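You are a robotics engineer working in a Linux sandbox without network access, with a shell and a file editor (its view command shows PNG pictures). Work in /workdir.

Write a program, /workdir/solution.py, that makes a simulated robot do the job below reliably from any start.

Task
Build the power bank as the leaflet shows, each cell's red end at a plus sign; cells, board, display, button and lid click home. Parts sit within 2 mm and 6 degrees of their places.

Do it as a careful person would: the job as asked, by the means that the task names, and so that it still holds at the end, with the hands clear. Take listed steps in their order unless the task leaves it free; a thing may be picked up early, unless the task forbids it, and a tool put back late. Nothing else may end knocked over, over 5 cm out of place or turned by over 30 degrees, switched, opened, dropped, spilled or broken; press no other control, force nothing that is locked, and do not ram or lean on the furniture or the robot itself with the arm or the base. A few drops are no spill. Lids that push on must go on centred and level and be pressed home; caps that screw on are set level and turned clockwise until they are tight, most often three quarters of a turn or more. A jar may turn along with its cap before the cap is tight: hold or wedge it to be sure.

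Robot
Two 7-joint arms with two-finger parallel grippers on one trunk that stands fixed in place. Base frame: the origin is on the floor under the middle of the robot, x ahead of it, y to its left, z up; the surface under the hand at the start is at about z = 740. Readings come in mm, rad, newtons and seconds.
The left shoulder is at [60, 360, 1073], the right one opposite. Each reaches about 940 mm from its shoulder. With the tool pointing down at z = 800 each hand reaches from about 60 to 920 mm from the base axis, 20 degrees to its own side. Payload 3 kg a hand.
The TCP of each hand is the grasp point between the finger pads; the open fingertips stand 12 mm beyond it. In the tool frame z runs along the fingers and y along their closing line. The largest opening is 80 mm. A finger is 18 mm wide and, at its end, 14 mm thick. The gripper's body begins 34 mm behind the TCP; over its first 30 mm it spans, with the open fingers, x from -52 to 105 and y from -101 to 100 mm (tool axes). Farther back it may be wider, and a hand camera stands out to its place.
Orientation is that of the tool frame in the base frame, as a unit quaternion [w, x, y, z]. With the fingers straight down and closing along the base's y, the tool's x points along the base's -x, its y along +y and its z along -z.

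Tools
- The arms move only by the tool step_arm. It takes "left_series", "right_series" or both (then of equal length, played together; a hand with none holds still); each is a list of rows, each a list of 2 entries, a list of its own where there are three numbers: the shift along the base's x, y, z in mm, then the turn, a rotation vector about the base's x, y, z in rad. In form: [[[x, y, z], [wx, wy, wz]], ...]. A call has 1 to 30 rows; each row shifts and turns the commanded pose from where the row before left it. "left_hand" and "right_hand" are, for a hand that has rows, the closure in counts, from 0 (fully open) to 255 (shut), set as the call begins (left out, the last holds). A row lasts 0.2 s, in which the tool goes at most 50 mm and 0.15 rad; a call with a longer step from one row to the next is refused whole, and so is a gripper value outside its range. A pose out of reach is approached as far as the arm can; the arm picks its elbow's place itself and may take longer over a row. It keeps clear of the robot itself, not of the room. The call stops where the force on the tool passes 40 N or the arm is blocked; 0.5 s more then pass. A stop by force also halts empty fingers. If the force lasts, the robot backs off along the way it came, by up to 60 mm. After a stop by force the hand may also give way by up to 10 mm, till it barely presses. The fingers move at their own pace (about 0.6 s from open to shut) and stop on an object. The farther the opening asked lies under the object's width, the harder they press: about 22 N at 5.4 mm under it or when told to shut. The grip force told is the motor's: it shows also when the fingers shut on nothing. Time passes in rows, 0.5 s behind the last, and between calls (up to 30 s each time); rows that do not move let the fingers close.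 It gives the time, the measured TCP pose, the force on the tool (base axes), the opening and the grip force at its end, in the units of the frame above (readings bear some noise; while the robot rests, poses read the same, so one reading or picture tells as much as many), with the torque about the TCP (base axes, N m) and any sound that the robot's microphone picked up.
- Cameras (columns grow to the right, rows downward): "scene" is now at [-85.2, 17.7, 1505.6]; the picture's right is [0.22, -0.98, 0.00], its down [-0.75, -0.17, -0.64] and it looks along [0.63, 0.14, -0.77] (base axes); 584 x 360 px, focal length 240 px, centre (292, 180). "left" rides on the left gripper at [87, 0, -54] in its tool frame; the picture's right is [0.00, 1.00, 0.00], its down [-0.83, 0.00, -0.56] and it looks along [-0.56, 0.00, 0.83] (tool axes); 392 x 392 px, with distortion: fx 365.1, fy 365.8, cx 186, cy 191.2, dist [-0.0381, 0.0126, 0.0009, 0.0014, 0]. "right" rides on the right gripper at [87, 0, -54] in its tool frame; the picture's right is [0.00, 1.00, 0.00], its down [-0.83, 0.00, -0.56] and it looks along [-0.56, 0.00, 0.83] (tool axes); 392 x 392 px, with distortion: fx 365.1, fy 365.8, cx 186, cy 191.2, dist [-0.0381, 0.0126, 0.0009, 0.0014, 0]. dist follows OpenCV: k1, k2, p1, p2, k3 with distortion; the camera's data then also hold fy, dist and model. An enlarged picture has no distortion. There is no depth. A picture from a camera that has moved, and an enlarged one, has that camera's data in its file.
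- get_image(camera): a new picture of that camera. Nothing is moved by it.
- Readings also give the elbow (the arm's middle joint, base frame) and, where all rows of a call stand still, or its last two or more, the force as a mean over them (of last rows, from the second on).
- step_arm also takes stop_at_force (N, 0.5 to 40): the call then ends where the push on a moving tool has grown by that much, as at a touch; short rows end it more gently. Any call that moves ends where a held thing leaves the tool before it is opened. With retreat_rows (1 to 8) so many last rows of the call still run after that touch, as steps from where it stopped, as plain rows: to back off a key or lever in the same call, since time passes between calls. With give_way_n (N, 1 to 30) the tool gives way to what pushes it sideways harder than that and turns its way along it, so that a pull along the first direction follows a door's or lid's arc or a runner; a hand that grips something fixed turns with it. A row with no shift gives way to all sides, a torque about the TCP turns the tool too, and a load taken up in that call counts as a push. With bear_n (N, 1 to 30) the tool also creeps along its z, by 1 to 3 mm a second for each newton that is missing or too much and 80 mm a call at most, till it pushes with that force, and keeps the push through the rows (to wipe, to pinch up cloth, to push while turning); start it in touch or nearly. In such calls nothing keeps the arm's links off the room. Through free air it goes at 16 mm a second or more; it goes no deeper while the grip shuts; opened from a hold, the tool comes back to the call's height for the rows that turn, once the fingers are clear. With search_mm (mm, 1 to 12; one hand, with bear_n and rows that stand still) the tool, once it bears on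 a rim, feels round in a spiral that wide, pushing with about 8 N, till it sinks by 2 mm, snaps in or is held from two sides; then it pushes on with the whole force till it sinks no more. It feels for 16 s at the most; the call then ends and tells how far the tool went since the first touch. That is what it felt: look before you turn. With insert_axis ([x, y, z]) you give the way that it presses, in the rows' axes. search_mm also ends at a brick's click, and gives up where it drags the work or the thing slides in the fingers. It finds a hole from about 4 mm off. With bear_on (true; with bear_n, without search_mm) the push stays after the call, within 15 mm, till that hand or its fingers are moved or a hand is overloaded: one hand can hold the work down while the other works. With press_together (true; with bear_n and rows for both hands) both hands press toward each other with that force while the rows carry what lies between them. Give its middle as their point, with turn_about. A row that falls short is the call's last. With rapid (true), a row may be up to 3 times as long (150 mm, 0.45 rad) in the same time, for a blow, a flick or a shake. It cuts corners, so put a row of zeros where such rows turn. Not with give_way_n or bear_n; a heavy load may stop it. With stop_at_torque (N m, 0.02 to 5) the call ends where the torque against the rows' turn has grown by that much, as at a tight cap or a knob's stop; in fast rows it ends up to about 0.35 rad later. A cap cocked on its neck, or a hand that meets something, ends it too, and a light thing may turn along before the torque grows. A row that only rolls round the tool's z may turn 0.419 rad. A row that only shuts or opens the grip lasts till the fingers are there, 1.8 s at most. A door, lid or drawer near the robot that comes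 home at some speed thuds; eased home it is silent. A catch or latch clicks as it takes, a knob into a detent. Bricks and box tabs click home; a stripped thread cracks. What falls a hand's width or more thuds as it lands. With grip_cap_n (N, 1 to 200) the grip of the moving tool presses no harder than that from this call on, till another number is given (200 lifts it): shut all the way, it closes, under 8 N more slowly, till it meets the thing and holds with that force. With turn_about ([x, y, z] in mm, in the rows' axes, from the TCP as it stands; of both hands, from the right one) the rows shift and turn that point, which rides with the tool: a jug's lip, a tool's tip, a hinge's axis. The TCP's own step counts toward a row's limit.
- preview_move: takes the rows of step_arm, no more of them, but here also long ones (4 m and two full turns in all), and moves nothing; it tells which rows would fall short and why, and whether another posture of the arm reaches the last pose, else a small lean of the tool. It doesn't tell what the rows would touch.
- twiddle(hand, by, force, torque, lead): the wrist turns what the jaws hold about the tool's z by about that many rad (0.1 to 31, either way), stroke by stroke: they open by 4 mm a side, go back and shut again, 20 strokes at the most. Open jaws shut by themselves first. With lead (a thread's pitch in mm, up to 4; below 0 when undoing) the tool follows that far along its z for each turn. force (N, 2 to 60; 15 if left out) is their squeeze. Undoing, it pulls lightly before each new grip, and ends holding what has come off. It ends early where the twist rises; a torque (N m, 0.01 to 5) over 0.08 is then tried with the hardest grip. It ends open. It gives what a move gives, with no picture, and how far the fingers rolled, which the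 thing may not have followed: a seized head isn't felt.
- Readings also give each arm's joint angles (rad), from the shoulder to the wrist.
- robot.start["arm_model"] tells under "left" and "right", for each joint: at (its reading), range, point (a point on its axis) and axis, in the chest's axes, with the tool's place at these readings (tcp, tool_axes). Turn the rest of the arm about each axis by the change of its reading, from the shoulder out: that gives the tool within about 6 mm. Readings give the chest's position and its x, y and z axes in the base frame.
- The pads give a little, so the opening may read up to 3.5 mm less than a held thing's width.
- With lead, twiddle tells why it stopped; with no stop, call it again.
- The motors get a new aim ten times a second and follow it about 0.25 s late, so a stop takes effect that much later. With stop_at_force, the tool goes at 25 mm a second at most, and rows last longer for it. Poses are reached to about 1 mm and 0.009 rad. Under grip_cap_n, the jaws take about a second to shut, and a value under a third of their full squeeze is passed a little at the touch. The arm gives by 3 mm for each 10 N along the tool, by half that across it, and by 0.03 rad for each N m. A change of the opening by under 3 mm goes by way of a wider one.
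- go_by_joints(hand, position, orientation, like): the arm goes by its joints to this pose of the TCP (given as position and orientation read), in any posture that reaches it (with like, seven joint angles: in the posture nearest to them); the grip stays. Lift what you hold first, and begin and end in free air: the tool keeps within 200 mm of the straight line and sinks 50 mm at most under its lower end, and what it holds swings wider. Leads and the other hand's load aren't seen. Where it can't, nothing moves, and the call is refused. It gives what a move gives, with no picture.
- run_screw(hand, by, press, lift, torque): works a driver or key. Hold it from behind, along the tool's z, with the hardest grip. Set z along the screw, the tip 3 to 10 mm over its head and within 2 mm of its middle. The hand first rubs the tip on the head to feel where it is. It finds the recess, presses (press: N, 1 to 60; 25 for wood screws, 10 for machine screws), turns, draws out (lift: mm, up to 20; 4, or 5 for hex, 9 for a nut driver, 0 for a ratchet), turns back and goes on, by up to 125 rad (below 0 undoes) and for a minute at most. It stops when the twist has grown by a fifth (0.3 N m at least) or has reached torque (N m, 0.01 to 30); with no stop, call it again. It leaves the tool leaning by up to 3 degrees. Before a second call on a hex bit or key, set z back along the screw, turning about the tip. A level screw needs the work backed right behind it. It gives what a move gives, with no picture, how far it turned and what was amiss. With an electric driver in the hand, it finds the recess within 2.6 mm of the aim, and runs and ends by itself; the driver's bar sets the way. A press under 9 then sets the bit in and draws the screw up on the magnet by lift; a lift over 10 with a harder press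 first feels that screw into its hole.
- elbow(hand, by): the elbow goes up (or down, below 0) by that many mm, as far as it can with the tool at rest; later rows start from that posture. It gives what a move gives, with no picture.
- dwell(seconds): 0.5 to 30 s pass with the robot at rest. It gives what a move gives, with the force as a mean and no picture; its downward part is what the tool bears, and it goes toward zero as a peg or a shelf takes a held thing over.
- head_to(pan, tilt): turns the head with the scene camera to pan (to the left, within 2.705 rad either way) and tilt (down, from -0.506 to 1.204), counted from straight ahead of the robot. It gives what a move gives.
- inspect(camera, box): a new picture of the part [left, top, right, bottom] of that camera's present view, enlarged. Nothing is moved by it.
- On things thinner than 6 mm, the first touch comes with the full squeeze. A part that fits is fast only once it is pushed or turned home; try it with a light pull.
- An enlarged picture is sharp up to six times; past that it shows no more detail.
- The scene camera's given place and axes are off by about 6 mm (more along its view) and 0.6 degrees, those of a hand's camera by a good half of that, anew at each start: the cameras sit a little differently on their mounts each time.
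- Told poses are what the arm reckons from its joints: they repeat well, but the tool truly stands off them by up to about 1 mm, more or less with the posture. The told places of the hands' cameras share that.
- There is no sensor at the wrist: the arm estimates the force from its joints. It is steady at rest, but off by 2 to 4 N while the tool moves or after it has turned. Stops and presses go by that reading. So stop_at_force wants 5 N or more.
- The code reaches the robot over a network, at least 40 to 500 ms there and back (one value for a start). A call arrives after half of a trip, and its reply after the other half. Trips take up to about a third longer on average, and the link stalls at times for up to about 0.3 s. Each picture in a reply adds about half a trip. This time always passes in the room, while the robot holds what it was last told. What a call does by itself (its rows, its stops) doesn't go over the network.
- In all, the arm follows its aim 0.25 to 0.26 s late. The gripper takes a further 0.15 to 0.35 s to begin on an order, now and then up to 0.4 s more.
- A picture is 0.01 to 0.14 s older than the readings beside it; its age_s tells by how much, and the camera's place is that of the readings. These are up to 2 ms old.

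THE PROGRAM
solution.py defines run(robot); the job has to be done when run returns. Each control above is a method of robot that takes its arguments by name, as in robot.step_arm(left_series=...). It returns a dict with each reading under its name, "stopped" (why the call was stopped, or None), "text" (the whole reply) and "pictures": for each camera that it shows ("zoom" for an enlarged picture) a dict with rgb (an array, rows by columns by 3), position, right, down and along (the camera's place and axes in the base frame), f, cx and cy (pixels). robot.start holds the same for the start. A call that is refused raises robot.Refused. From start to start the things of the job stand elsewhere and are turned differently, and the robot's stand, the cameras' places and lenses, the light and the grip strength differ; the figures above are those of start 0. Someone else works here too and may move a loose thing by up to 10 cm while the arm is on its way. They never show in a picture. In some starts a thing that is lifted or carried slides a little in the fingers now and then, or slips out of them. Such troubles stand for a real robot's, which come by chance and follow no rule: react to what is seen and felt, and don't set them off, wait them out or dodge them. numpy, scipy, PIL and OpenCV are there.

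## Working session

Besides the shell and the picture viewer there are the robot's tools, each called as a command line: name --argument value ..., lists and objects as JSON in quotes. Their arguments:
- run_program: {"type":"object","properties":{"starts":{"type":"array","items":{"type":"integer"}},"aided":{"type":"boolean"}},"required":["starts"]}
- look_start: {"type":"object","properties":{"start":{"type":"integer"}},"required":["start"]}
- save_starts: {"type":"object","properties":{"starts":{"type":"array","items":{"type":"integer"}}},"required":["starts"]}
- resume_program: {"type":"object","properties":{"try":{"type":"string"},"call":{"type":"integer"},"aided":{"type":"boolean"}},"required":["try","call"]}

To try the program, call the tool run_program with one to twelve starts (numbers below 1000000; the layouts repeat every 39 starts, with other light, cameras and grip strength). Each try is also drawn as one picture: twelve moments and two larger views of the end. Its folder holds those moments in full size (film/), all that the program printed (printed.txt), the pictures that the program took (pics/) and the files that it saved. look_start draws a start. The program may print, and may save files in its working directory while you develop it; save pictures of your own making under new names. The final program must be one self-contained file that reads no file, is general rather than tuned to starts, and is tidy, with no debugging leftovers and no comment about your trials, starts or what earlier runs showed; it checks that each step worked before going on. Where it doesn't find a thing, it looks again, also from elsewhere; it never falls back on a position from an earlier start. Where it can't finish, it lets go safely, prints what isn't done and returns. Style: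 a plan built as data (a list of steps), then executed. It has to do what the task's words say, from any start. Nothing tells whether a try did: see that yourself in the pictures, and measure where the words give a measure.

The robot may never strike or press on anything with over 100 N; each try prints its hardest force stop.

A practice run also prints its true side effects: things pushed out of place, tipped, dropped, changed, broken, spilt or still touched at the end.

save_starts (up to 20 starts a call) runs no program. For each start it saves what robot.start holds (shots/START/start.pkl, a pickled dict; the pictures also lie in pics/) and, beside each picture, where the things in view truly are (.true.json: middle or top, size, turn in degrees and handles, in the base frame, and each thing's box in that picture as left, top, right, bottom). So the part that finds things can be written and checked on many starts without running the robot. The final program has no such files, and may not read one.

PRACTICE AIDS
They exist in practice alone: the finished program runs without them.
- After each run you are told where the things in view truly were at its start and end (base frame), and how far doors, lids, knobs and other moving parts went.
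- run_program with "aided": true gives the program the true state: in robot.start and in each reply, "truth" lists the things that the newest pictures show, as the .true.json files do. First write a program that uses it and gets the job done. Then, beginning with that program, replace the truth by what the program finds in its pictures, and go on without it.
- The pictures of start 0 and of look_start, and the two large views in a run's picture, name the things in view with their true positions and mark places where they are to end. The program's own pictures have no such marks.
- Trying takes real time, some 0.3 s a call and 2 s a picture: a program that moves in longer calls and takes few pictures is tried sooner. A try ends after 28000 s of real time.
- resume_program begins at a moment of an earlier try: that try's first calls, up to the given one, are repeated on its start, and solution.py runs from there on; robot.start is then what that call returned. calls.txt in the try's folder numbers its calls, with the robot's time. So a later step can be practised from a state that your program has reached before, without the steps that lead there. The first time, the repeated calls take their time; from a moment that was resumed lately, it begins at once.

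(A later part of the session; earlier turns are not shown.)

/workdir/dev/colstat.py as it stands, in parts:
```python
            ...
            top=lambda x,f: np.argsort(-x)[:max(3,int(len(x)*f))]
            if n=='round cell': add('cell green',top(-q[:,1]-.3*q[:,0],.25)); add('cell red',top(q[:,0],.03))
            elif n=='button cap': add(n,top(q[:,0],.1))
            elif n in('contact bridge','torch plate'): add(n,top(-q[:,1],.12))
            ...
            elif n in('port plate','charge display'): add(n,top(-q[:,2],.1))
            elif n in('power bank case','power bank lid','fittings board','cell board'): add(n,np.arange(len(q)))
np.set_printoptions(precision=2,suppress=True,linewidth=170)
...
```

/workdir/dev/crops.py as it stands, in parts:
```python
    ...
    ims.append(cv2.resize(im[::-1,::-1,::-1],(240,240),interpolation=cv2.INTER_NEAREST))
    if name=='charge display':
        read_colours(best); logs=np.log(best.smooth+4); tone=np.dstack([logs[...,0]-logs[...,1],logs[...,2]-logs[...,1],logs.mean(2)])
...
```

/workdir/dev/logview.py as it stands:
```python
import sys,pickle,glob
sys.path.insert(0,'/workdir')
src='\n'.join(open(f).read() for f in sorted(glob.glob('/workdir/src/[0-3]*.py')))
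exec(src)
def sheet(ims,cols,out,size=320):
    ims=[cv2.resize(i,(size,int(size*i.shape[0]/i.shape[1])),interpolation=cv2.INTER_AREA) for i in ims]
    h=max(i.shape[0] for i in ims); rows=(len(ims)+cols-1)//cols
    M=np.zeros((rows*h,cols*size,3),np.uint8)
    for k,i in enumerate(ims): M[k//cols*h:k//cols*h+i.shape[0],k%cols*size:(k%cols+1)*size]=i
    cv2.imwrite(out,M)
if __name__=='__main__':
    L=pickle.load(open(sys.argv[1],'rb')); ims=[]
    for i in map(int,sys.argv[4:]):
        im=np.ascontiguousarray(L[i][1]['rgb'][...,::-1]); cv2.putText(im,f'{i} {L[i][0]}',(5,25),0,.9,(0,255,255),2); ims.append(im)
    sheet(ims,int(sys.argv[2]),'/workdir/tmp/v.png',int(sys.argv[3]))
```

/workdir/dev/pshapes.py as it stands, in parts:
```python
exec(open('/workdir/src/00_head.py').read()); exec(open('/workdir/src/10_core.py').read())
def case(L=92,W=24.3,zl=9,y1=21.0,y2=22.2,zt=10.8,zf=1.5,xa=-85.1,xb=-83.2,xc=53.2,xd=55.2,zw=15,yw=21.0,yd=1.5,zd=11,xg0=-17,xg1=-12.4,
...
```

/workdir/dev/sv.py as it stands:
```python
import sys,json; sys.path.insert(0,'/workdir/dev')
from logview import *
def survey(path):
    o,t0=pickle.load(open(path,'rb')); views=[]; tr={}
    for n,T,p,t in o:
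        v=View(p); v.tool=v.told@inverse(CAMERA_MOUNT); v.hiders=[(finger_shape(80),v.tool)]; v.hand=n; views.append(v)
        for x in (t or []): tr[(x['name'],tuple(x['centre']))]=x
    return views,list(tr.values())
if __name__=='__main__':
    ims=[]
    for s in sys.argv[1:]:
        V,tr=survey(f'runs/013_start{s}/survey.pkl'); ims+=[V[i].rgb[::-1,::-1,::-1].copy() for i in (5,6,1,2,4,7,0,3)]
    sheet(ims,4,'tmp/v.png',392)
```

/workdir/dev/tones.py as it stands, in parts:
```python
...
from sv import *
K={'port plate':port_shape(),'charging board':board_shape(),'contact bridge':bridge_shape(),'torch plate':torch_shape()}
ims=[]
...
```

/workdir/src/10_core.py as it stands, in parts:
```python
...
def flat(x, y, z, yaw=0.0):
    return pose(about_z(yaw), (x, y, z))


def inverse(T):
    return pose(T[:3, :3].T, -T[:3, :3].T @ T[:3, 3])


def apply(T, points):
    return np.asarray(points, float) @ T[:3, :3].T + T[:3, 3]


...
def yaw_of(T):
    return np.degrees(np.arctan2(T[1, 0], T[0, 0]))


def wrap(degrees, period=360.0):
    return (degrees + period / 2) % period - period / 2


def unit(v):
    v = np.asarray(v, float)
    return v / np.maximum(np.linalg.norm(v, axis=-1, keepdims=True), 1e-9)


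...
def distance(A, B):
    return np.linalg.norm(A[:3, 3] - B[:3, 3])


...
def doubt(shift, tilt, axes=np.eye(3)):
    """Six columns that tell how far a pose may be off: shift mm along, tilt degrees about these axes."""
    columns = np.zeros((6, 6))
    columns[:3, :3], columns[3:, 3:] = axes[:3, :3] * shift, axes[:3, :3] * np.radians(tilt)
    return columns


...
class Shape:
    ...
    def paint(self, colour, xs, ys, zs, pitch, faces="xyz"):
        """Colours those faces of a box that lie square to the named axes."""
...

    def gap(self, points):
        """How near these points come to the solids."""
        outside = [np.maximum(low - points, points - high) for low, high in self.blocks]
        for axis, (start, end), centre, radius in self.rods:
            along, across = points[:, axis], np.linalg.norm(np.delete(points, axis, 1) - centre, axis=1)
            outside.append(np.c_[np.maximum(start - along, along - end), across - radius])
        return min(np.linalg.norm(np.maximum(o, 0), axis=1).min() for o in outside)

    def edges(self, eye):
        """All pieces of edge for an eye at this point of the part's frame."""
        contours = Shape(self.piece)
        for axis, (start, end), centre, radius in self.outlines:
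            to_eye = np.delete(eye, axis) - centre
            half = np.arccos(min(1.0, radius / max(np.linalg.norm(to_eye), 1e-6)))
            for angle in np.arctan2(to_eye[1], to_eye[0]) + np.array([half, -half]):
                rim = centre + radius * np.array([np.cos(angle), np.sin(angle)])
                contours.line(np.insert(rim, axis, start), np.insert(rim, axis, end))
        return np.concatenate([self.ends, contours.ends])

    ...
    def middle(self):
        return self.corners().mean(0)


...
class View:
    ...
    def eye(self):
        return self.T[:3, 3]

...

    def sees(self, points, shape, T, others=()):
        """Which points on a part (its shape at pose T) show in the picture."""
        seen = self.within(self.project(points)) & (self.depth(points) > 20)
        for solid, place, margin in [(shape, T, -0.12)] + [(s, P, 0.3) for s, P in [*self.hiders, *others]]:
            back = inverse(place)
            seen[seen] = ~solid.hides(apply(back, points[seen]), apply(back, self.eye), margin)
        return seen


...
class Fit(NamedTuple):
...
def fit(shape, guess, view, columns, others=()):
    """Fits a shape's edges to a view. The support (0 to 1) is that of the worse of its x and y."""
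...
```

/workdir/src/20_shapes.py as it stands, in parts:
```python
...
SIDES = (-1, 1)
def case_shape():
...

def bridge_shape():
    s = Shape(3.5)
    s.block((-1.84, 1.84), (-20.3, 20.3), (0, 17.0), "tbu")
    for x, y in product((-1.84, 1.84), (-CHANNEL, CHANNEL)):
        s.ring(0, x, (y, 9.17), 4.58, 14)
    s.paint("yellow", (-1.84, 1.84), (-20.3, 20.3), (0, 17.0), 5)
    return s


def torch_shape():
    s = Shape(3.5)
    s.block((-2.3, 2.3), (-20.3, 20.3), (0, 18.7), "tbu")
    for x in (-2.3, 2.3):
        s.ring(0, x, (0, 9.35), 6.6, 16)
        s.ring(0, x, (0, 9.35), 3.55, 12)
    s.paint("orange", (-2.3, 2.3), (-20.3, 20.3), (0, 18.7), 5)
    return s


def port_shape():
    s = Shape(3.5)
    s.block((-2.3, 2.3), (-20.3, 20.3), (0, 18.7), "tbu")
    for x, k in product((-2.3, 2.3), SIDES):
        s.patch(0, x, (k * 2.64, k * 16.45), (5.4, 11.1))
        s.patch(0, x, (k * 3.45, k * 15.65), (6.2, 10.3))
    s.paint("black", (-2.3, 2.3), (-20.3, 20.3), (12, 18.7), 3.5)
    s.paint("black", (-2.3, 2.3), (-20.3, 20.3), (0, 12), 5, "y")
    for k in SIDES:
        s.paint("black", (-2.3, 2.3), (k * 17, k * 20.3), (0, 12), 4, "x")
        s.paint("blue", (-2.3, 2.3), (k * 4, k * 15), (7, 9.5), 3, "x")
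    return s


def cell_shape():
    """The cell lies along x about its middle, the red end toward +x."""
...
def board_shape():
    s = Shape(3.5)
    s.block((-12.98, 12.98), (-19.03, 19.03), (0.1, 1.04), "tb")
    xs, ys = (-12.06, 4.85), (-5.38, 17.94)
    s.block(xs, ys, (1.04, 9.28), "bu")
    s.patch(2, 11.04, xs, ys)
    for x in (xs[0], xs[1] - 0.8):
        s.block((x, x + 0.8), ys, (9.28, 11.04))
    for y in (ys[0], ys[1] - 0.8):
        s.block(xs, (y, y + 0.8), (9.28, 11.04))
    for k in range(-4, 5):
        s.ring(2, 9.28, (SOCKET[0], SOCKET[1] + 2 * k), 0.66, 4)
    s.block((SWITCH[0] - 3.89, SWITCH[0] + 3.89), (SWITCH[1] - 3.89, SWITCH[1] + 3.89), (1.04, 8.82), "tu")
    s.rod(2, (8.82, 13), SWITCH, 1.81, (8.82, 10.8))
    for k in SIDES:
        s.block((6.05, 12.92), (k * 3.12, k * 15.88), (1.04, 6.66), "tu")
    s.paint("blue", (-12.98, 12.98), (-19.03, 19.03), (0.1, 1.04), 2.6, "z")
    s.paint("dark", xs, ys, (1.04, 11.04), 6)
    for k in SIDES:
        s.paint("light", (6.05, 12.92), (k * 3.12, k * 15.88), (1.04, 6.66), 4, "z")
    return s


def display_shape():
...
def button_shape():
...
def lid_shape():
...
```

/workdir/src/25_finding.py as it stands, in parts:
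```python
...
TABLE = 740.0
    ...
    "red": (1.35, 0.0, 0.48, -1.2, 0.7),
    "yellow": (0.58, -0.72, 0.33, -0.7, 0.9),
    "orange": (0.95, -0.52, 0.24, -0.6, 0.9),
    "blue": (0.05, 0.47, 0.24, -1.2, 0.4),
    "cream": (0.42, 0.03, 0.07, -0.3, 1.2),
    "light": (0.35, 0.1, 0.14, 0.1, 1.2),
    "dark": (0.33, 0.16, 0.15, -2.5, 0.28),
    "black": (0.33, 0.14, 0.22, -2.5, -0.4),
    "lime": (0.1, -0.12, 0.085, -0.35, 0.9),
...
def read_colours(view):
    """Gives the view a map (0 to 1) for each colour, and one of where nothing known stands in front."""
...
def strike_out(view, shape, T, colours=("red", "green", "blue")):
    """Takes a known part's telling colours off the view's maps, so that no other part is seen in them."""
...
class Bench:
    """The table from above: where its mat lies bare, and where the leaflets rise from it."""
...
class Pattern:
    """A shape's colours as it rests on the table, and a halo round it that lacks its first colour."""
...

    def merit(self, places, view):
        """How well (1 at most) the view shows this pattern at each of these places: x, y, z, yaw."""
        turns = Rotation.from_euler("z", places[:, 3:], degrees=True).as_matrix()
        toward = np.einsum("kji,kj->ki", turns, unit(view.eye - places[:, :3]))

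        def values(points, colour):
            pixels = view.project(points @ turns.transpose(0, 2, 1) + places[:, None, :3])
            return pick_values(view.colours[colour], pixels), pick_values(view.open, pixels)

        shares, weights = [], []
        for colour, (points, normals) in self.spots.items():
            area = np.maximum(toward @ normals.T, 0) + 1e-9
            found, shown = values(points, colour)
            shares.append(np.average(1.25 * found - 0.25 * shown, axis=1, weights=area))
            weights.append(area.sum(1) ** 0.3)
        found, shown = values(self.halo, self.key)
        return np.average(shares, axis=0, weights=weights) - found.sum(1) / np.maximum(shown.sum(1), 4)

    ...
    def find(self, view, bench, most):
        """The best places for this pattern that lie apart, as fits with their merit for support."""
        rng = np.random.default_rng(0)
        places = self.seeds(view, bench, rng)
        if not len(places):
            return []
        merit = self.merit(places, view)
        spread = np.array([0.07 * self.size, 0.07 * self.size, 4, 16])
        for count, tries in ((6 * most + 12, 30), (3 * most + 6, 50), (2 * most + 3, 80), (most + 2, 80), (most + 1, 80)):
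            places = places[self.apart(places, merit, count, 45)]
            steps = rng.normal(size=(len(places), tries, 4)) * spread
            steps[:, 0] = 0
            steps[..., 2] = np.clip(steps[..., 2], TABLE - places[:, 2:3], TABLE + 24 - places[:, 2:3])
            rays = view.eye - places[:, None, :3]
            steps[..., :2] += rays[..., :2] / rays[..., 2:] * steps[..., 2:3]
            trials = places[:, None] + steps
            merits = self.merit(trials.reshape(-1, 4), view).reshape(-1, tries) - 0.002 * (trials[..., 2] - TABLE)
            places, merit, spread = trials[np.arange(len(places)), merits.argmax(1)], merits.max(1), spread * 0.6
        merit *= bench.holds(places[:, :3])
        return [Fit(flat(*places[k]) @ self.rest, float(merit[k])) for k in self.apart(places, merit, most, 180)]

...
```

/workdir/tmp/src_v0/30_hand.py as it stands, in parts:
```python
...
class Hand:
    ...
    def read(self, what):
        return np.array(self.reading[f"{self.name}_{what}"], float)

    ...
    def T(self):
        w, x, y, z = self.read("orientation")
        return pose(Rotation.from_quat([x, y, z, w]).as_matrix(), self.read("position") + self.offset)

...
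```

View /workdir/tmp/v.png

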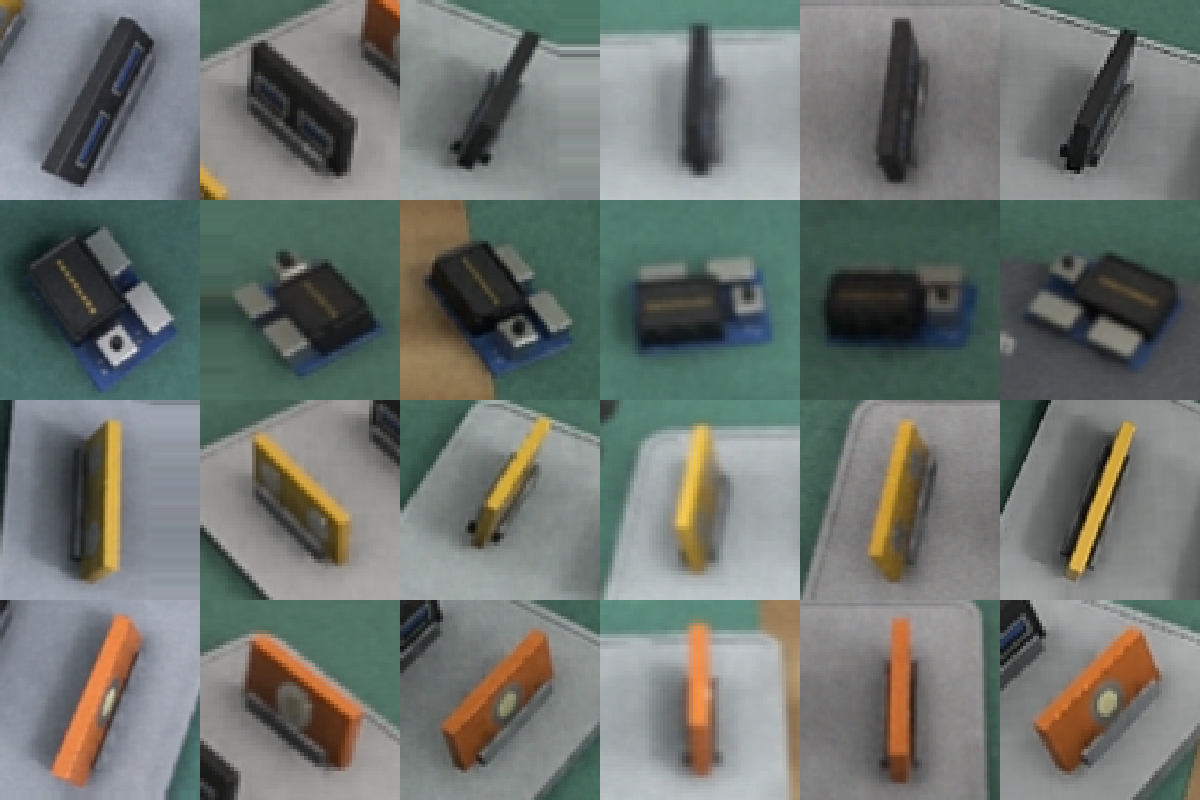

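```bash
cd /workdir && python3 - <<'E'
s=open('src/20_shapes.py').read()
s=s.replace('''    s.paint("yellow", (-1.84, 1.84), (-20.3, 20.3), (0, 17.0), 5)
''','''    paint_plate(s, "yellow", 1.84, 17.0, 14.2, 16.2)
''')
s=s.replace('''    s.paint("orange", (-2.3, 2.3), (-20.3, 20.3), (0, 18.7), 5)
''','''    paint_plate(s, "orange", 2.3, 18.7, 16.2, 7.5)
''')
s=s.replace('''    s.paint("black", (-2.3, 2.3), (-20.3, 20.3), (12, 18.7), 3.5)
    s.paint("black", (-2.3, 2.3), (-20.3, 20.3), (0, 12), 5, "y")
    for k in SIDES:
        s.paint("black", (-2.3, 2.3), (k * 17, k * 20.3), (0, 12), 4, "x")
''','''    paint_plate(s, "black", 2.3, 18.7, 12.0, 17.0)
    for k in SIDES:
''')
s=s.replace('''def bridge_shape():''','''def paint_plate(s, colour, half, height, above, beside):
    """Colours a plate's rim, and its faces above and beside what is set into them."""
    s.paint(colour, (-half, half), (-20.3, 20.3), (0, height), 3.5, "yz")
    s.paint(colour, (-half, half), (-20.3, 20.3), (above, height), 3.5, "x")
    for k in SIDES:
        s.paint(colour, (-half, half), (k * beside, k * 20.3), (3, above), 3.5, "x")


def bridge_shape():''')
s=s.replace('''s.paint("dark", xs, ys, (1.04, 11.04), 6)''','''s.paint("black", xs, ys, (1.04, 11.04), 4.2)''')
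open('src/20_shapes.py','w').write(s)
s=open('src/25_finding.py').read()
s=s.replace('"orange": (0.95, -0.52, 0.24, -0.6, 0.9)','"orange": (0.95, -0.45, 0.24, -0.8, 0.9)').replace('"blue": (0.05, 0.47, 0.24, -1.2, 0.4)','"blue": (0.05, 0.45, 0.27, -1.2, 0.4)').replace('"light": (0.35, 0.1, 0.14, 0.1, 1.2)','"light": (0.36, 0.06, 0.14, -0.1, 1.2)').replace('"yellow": (0.58, -0.72, 0.33, -0.7, 0.9)','"yellow": (0.57, -0.7, 0.33, -0.8, 0.9)').replace('"black": (0.33, 0.14, 0.22, -2.5, -0.4)','"black": (0.34, 0.12, 0.22, -2.5, -0.35)')
open('src/25_finding.py','w').write(s)
E
python3 dev/dettest.py 65 51 55 68 71 39 | grep -v "case\|lid\|cell\|display\|cap"; cat runs/009_start18/printed.txt | head -40 | cut -c1-260
```

```text
== 65
rt plate 0.4s 0.97[0,3,-2|-1] 0.50(x 648,569) 0.50(x 585,-47)
ng board 0.1s 0.72[-1,-0,-1|4]
t bridge 0.1s 0.92[0,-4,-4|-1] 0.49(x 644,-419) 0.43(x 662,-439)
ch plate 0.1s 0.99[1,2,-4|-0] 0.34[-18,3,13|-0]
== 51
rt plate 0.4s 0.72(x 890,-439) 0.71(x 680,-441) 0.71[3,6,-4|-2]
ng board 0.1s 0.60[-7,10,4|-1] 0.39(x 785,-105)
t bridge 0.1s 0.78[3,6,-4|-1] 0.53(x 775,-380) 0.46(x 797,-402)
ch plate 0.1s 0.60[3,6,-4|-5] 0.22[-16,-0,-3|-42]
== 55
rt plate 0.4s 0.96[8,2,-4|-0] 0.66[-18,-3,12|5] 0.59[-10,12,6|-3]
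ng board 0.1s 0.65[5,1,-1|1] 0.31(x 687,-368)
t bridge 0.1s 0.85[8,1,-3|0] 0.57[-12,11,7|3] 0.39(x 757,-464)
ch plate 0.1s 0.77[3,2,2|-0] 0.44[-12,-2,14|10]
== 68
rt plate 0.3s 0.53[7,-1,-4|1] 0.48(x 702,-54) 0.40(x 536,18)
ng board 0.1s 0.49[-1,-2,1|1] 0.37(x 699,-51)
t bridge 0.1s 0.77[2,-1,-1|0] 0.61(x 780,-442)
ch plate 0.1s 0.84[9,-1,-4|2]
== 71
rt plate 0.4s 0.70[5,1,-2|9] 0.42(x 820,24) 0.40(x 673,-244)
ng board 0.1s 0.43[-6,1,3|-2]
t bridge 0.1s 0.89[-1,3,-0|0] 0.45[17,4,-3|-1]
ch plate 0.1s 0.92[0,1,-4|1] 0.63(x 622,-291)
== 39
rt plate 0.4s 0.83[3,2,-4|-0] 0.80[-12,-8,10|2] 0.50(x 566,-87)
ng board 0.0s 0.62[6,2,-8|-2]
t bridge 0.1s 0.97[-2,-3,-3|-1] 0.73(x 652,-339) 0.71[-21,0,13|3]
ch plate 0.2s 0.80[0,-5,-3|-1] 0.62[-12,-6,10|0]
===== bridge
calib right [-0.51, -2.19, -5.26, 0.0, 0.09, 0.21] 0.81 28 0.87 426 [558.81, 103.28, 740.51, -0.0, -0.0, -81.62]
calib right [-0.83, -2.19, -5.28, 0.0, 0.15, 0.15] 0.81 28 0.87 426 [558.82, 103.11, 740.53, -0.0, -0.0, -81.54]
calib [-0.85, -2.19, -5.29, 0.0, 0.15, 0.15] [558.82, 103.09, 740.53, 0.0, 0.0, -81.54]
twists 34.1 9.59
found [583.69, -107.44, 743.82, -0.0, -0.0, -75.37] 0.73 152 single [583.68, -107.12, 742.85] [583.54, -106.88, 743.23]
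grasp err [0.12, -0.16, 0.7, 0.09, -0.07, -0.0]
    gripped [583.87, -107.52, 765.52] F [3.5, -5.0, 2.8] w 40.0 29.5 None []
    hover [556.57, 118.68, 776.82] F [3.0, -5.6, 2.0] w 40.0 28.9 None []
inhand [-0.31, 0.03, 1.21, 0.12, 3.72, -0.06] 0.74 62 case [559.6, 102.59, 740.23, -81.58] 0.87 163 err [-2.88, -0.48, -0.37, -0.22, 3.59, -0.07]
inhand [-0.31, 0.02, 1.22, 0.18, 3.52, 0.0] 0.75 62 case [559.44, 102.68, 740.47, -81.58] 0.87 145 err [0.57, 0.6, 0.36, -0.17, 0.07, -0.03]
inhand [-0.38, 0.03, 1.26, 0.22, 3.66, -0.0] 0.76 62 case [559.56, 102.69, 740.43, -81.57] 0.87 140 err [-0.3, -0.34, -0.63, 0.28, -0.27, -0.04]
inhand [-0.35, 0.03, 1.26, 0.23, 3.42, 0.02] 0.77 62 case [559.54, 102.61, 740.25, -81.56] 0.87 147 err [0.18, -0.09, 0.33, -0.24, -0.02, -0.02]
mid err [0.03, -0.31, 5.83, -0.32, 0.02, 0.01]
    mid [557.14, 117.35, 768.89] F [1.0, 0.7, 0.0] w 40.0 29.6 None []
end err [0.11, -0.17, 0.53, 0.09, 0.07, 0.02]
    end [557.14, 117.25, 763.59] F [-0.2, 0.1, 3.2] w 40.0 29.2 None []
    open [557.14, 117.35, 763.59] F [0.0, 0.0, 3.4] w 46.6 0.1 None []
released [-0.26, -2.71, -0.61, 0.23, -0.09, -0.05] 0.88 61 case [559.38, 102.86, 740.74, -81.0] 0.45 153
===== cell1
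calib left [-3.44, 0.7, -0.96, -0.19, -0.05, 0.33] 0.84 28 0.88 416 [555.86, 103.67, 740.77, -0.0, 0.0, -80.78]
calib left [-3.58, 0.4, -0.86, -0.2, -0.04, 0.33] 0.84 28 0.88 416 [555.74, 103.53, 740.54, -0.0, 0.0, -80.78]
calib [-3.59, 0.37, -0.85, -0.2, -0.04, 0.33] [555.72, 103.52, 740.51, 0.0, 0.0, -80.78]
twists 57.09 76.61
found [548.85, 273.01, 752.32, -0.0, -0.0, -87.88] 0.72 119 single [548.64, 272.87, 751.71] [548.57, 273.18, 752.74]
grasp err [-0.69, -0.22, -0.21, -0.01, 0.34, -0.06]
    gripped [549.54, 272.82, 768.04] F [0.6, 0.7, 1.3] w 64.0 28.7 None []
    hover [559.74, 153.92, 787.44] F [1.7, 0.1, -1.0] w 64.0 29.2 None []
inhand [-0.82, -0.27, -0.15, -0.35, 0.34, -0.22] 0.71 46 case [555.42, 103.35, 740.42, -80.8] 0.92 169 err [0.77, 0.66, -0.34, 0.2, -0.78, -0.34]
inhand [-0.62, -0.2, -0.11, -0.01, 0.34, -0.25] 0.73 47 case [555.42, 103.52, 740.45, -80.76] 0.91 168 err [-0.51, 0.27, 0.12, 0.16, 0.42, -0.39]
inhand [-0.87, -0.26, -0.17, -0.15, 0.34, 0.09] 0.76 47 case [555.43, 103.69, 740.38, -80.77] 0.9 168 err [-0.48, -0.03, -0.02, -0.34, 0.27, 0.44]
inhand [-0.91, -0.26, -0.09, -0.16, 0.34, 0.09] 0.79 47 case [555.49, 103.53, 740.55, -80.77] 0.83 169 err [0.58, -0.01, -0.17, 0.16, -0.22, 0.42]
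mid err [-0.64, -0.16, 11.84, -0.32, 0.12, -0.08]
    mid [559.24, 154.99, 778.72] F [0.4, 2.0, -1.0] w 64.0 28.9 None []
end err [0.55, 0.41, 6.53, 0.25, 0.07, -0.08]
    end [559.84, 153.89, 773.42] F [-1.1, -1.9, 3.4] w 64.0 28.8 None []
    open [559.74, 153.99, 773.42] F [-0.6, -0.7, -0.9] w 71.0 0.1 None []
released [-0.17, 1.07, 4.69, 0.0, 0.64, 0.25] 0.8 58 case [555.63, 103.23, 740.42, -80.58] 0.9 142
   press dz 4.99 [-1.3, 0.5, 4.3] None []
   press dz 4.99 [0.3, 0.2, 4.5] None []
```

```bash
cd /workdir && python3 - <<'E'
s=open('src/10_core.py').read()
a=s.index('    def gap(self, points):'); b=s.index('    def edges(self, eye):')
s=s[:a]+s[b:]
s=s.replace('''    def sees(self, points, shape, T, others=()):''','''    def doubt(self, T, across, deep, tilt):
        """The doubt of a pose that this view gave: it is least sure along the line of sight."""
        columns, ray = doubt((across, across, 0), tilt), self.eye - T[:3, 3]
        columns[:3, 2] = ray / ray[2] * deep
        return columns

    def sees(self, points, shape, T, others=()):''')
open('src/10_core.py','w').write(s)
s=open('src/25_finding.py').read()
old=s[s.index('    def merit(self, places, view):'):s.index('        def values(points, colour):')]
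s=s.replace(old,'''    def poses(self, places):
        """Poses of the pattern for places given as x, y, z, yaw."""
        poses = np.tile(np.eye(4), (len(places), 1, 1))
        poses[:, :3, :3], poses[:, :3, 3] = Rotation.from_euler("z", places[:, 3:], degrees=True).as_matrix(), places[:, :3]
        return poses

    def merit(self, poses, view):
        """How well (1 at most) the view shows this pattern at each of these poses."""
        turns, origins = poses[:, :3, :3], poses[:, :3, 3]
        toward = np.einsum("kji,kj->ki", turns, unit(view.eye - origins))

''')
s=s.replace("+ places[:, None, :3])\n            return pick","+ origins[:, None])\n            return pick")
s=s.replace("merit = self.merit(places, view)","merit = self.merit(self.poses(places), view)")
s=s.replace("merits = self.merit(trials.reshape(-1, 4), view).reshape(-1, tries) - 0.002 * (trials[..., 2] - TABLE)","merits = self.merit(self.poses(trials.reshape(-1, 4)), view).reshape(-1, tries) - 0.002 * (trials[..., 2] - TABLE)")
open('src/25_finding.py','w').write(s)
E
cat > dev/dettest.py <<'E'
import sys,time; sys.path.insert(0,'/workdir/dev')
from sv import *
K={'power bank case':case_shape(),'power bank lid':lid_shape(),'round cell':cell_shape(),'port plate':port_shape(),'charging board':board_shape(),'contact bridge':bridge_shape(),'torch plate':torch_shape(),'charge display':display_shape(),'button cap':button_shape()}
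for s in sys.argv[1:]:
    V,tr=survey(f'runs/013_start{s}/survey.pkl'); t0=time.time()
    for v in V: read_colours(v)
    B=Bench(V); print('==',s)
    for n,S in K.items():
        t0=time.time(); P=Pattern(S,np.eye(4)); F=[]; out=[]; most=5 if 'cell' in n else 3
        for v in V:
            for f in P.find(v,B,most):
                if f.support<.35: continue
                tries=[f.T]+([f.T@flat(0,0,0,180)] if 'bank' in n else [])
                g=max((fit(S,T,v,v.doubt(T,1+P.size*.012,6,(1.5,1.5,min(200/P.size,6)))) for T in tries),key=lambda g:g.support)
                m=P.merit((g.T@inverse(P.rest))[None],v)[0]
                F.append((Fit(g.T,np.sqrt(max(m,0)*g.support)),m,g.support))
                if F[-1][0].support>.5 and n in('round cell','port plate'): strike_out(v,S,g.T)
        F.sort(key=lambda f:-f[0].support); G=[]
        for f in F:
            if all(distance(f[0].T,g[0].T)>max(18,P.size*.25) for g in G): G.append(f)
        for f,mm,su in G[:most]:
            m=apply(f.T,S.middle()); c=[t for t in tr if t['name']==n]; t=min(c,key=lambda t:np.linalg.norm(m-t['centre'])) if c else None
            e=m-t['centre'] if t else np.ones(3)*999
            out.append(f"{mm*100:.0f}/{su*100:.0f}"+(f"[{e[0]:.0f},{e[1]:.0f},{e[2]:.0f}|{wrap(yaw_of(f.T)-t['yaw'],360 if n in('round cell','charging board') or 'bank' in n else 180):.0f}]" if np.linalg.norm(e)<25 else f'(x {m[0]:.0f},{m[1]:.0f})'))
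        print(f'{n[-5:]:6s}{time.time()-t0:.1f}s',*out)
E
python3 dev/dettest.py 65 51 55 68 71 39
```

```text
== 65
 case 1.0s 87/71[2,1,2|-0] 34/35(x 621,62) 42/28(x 497,36)
k lid 0.5s 73/85[-2,-1,3|-1]
 cell 0.8s 86/82[-2,-1,-1|-1] 87/80[4,-4,-7|-3] 86/77[-1,-0,-1|-1] 76/68[-5,-4,4|-0] 35/75(x 673,95)
plate 0.6s 92/79[-1,1,3|-0] 78/63(x 604,-197) 68/40(x 479,212)
board 0.1s 78/69[-2,0,1|0]
ridge 0.3s 89/78[4,-4,-0|-1] 44/38(x 664,-425) 27/55(x 655,-433)
plate 0.1s 88/82[-2,-0,4|-0]
splay 0.4s 93/78[16,6,-17|-0] 54/69[12,-14,-15|-1]
n cap 0.3s 85/82[0,-3,-1|37] 46/49(x 571,340) 27/10(x 606,363)
== 51
 case 0.9s 62/63[-11,-5,7|-0] 34/21(x 739,128) 3/7(x 1025,31)
k lid 0.6s 59/78[-4,-4,1|-1]
 cell 0.4s 75/88[-2,-5,-1|0] 63/81[-5,-6,5|-0] 68/68[5,-1,-4|2] 60/69(x 837,287) 45/80(x 658,314)
plate 0.5s 64/56[-2,7,0|-3] 52/31(x 750,-467) 34/35(x 922,-209)
board 0.2s 63/64[-1,8,-1|1] 39/38(x 832,-94) 36/21(x 804,-106)
ridge 0.2s 75/71[7,6,-7|1] 34/64(x 823,-61) 27/63(x 780,-377)
plate 0.1s 54/70[2,6,-1|-1]
splay 0.6s 86/80[11,2,-12|-3] 92/64(x 778,-148) 62/54(x 782,-172)
n cap 0.1s 86/93[5,2,-9|-32]
== 55
 case 0.8s 89/73[13,4,-6|-0] 43/35(x 903,-229) 55/26(x 740,9)
k lid 0.5s 68/86[-3,-3,1|-1] 27/41(x 788,213)
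 cell 0.3s 78/86[2,-3,-7|-1] 82/79[0,-2,-0|-0] 81/71[-4,-2,2|-2] 64/85[-3,-3,0|-1] 51/67[-14,-2,8|4]
plate 0.5s 74/81[8,-1,-3|0] 58/56[-7,-3,10|2] 12/36(x 711,-368)
board 0.2s 64/70[5,1,-2|-0] 40/36(x 742,-192) 37/36(x 775,-196)
ridge 0.2s 82/83[9,1,-3|0] 53/75(x 771,-165) 28/57(x 728,-456)
plate 0.1s 74/83[10,3,-6|-1] 71/80(x 740,-237) 48/39(x 680,-248)
splay 0.6s 89/85[8,4,-7|-1] 36/45(x 885,256) 56/6(x 689,-206)
n cap 0.1s 80/78[18,-1,-11|-54]
== 68
 case 0.3s 85/60[-1,-3,3|-0]
k lid 0.6s 83/76[-2,-3,2|-0] 46/60(x 709,234) 42/44(x 647,228)
 cell 0.3s 82/78[-1,-6,7|-0] 77/72[4,-6,3|-1] 91/57[5,-3,-0|3] 53/79[6,-7,-2|-3] 49/59(x 689,300)
plate 0.4s 40/34(x 536,20) 14/70[15,-1,-9|7] 17/42(x 705,-53)
board 0.2s 60/72[4,-2,-6|-2]
ridge 0.1s 77/57[3,-1,-1|1] 35/43(x 800,-450)
plate 0.1s 80/81[6,-2,-4|0] 61/12(x 788,-278)
splay 0.4s 88/59(x 766,-263) 80/53[14,-0,-16|-29] 70/35[-9,-3,6|5]
n cap 0.1s 80/78[2,-2,-2|-23] 71/87(x 696,-236) 66/72(x 807,358)
== 71
 case 0.6s 83/60[-6,-1,7|1]
k lid 0.4s 70/76[-6,0,4|-1] 29/50(x 654,196)
 cell 0.4s 85/88[-2,-3,-2|-1] 91/78[3,-0,-7|-1] 86/67[-0,-1,-5|-1] 88/64[9,-0,-11|4] 54/68[-12,-1,4|-1]
plate 0.4s 65/59[-2,1,-0|1] 37/60[18,2,-11|9] 54/38[-16,-5,16|4]
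board 0.1s 41/74[-2,2,-0|-0]
ridge 0.1s 85/60[-1,3,-2|0]
plate 0.4s 88/89[-3,0,1|1] 64/48(x 603,-291) 49/6[-22,0,10|1]
splay 0.3s 76/78[-4,0,3|-1] 93/56(x 622,-274) 91/51[12,0,-12|-4]
n cap 0.1s 84/92[4,1,-6|56]
== 39
 case 0.8s 95/68[8,-0,-5|0] 40/32(x 729,139) 23/33(x 911,-361)
k lid 0.4s 66/83[1,1,1|-0] 32/45(x 621,332) 24/30(x 444,137)
 cell 0.3s 84/80[-1,1,4|-1] 83/73[0,1,2|-0] 85/68[6,2,-3|5] 68/78[7,-3,-7|-1]
plate 0.5s 69/81[-3,-2,-0|-0] 60/51(x 611,134) 47/41(x 516,-118)
board 0.2s 60/58[-0,0,1|2] 39/26(x 519,-142) 23/37(x 569,-119)
ridge 0.3s 91/86[-4,-2,1|-0] 38/52(x 630,-336) 19/63(x 651,-335)
plate 0.2s 57/90[1,-5,-5|-0] 40/46(x 510,-159)
splay 0.5s 75/78[2,-5,-8|-1] 57/55(x 858,-365) 32/55(x 671,312)
n cap 0.2s 83/73[-7,-1,6|-19] 29/63(x 582,-341)
```

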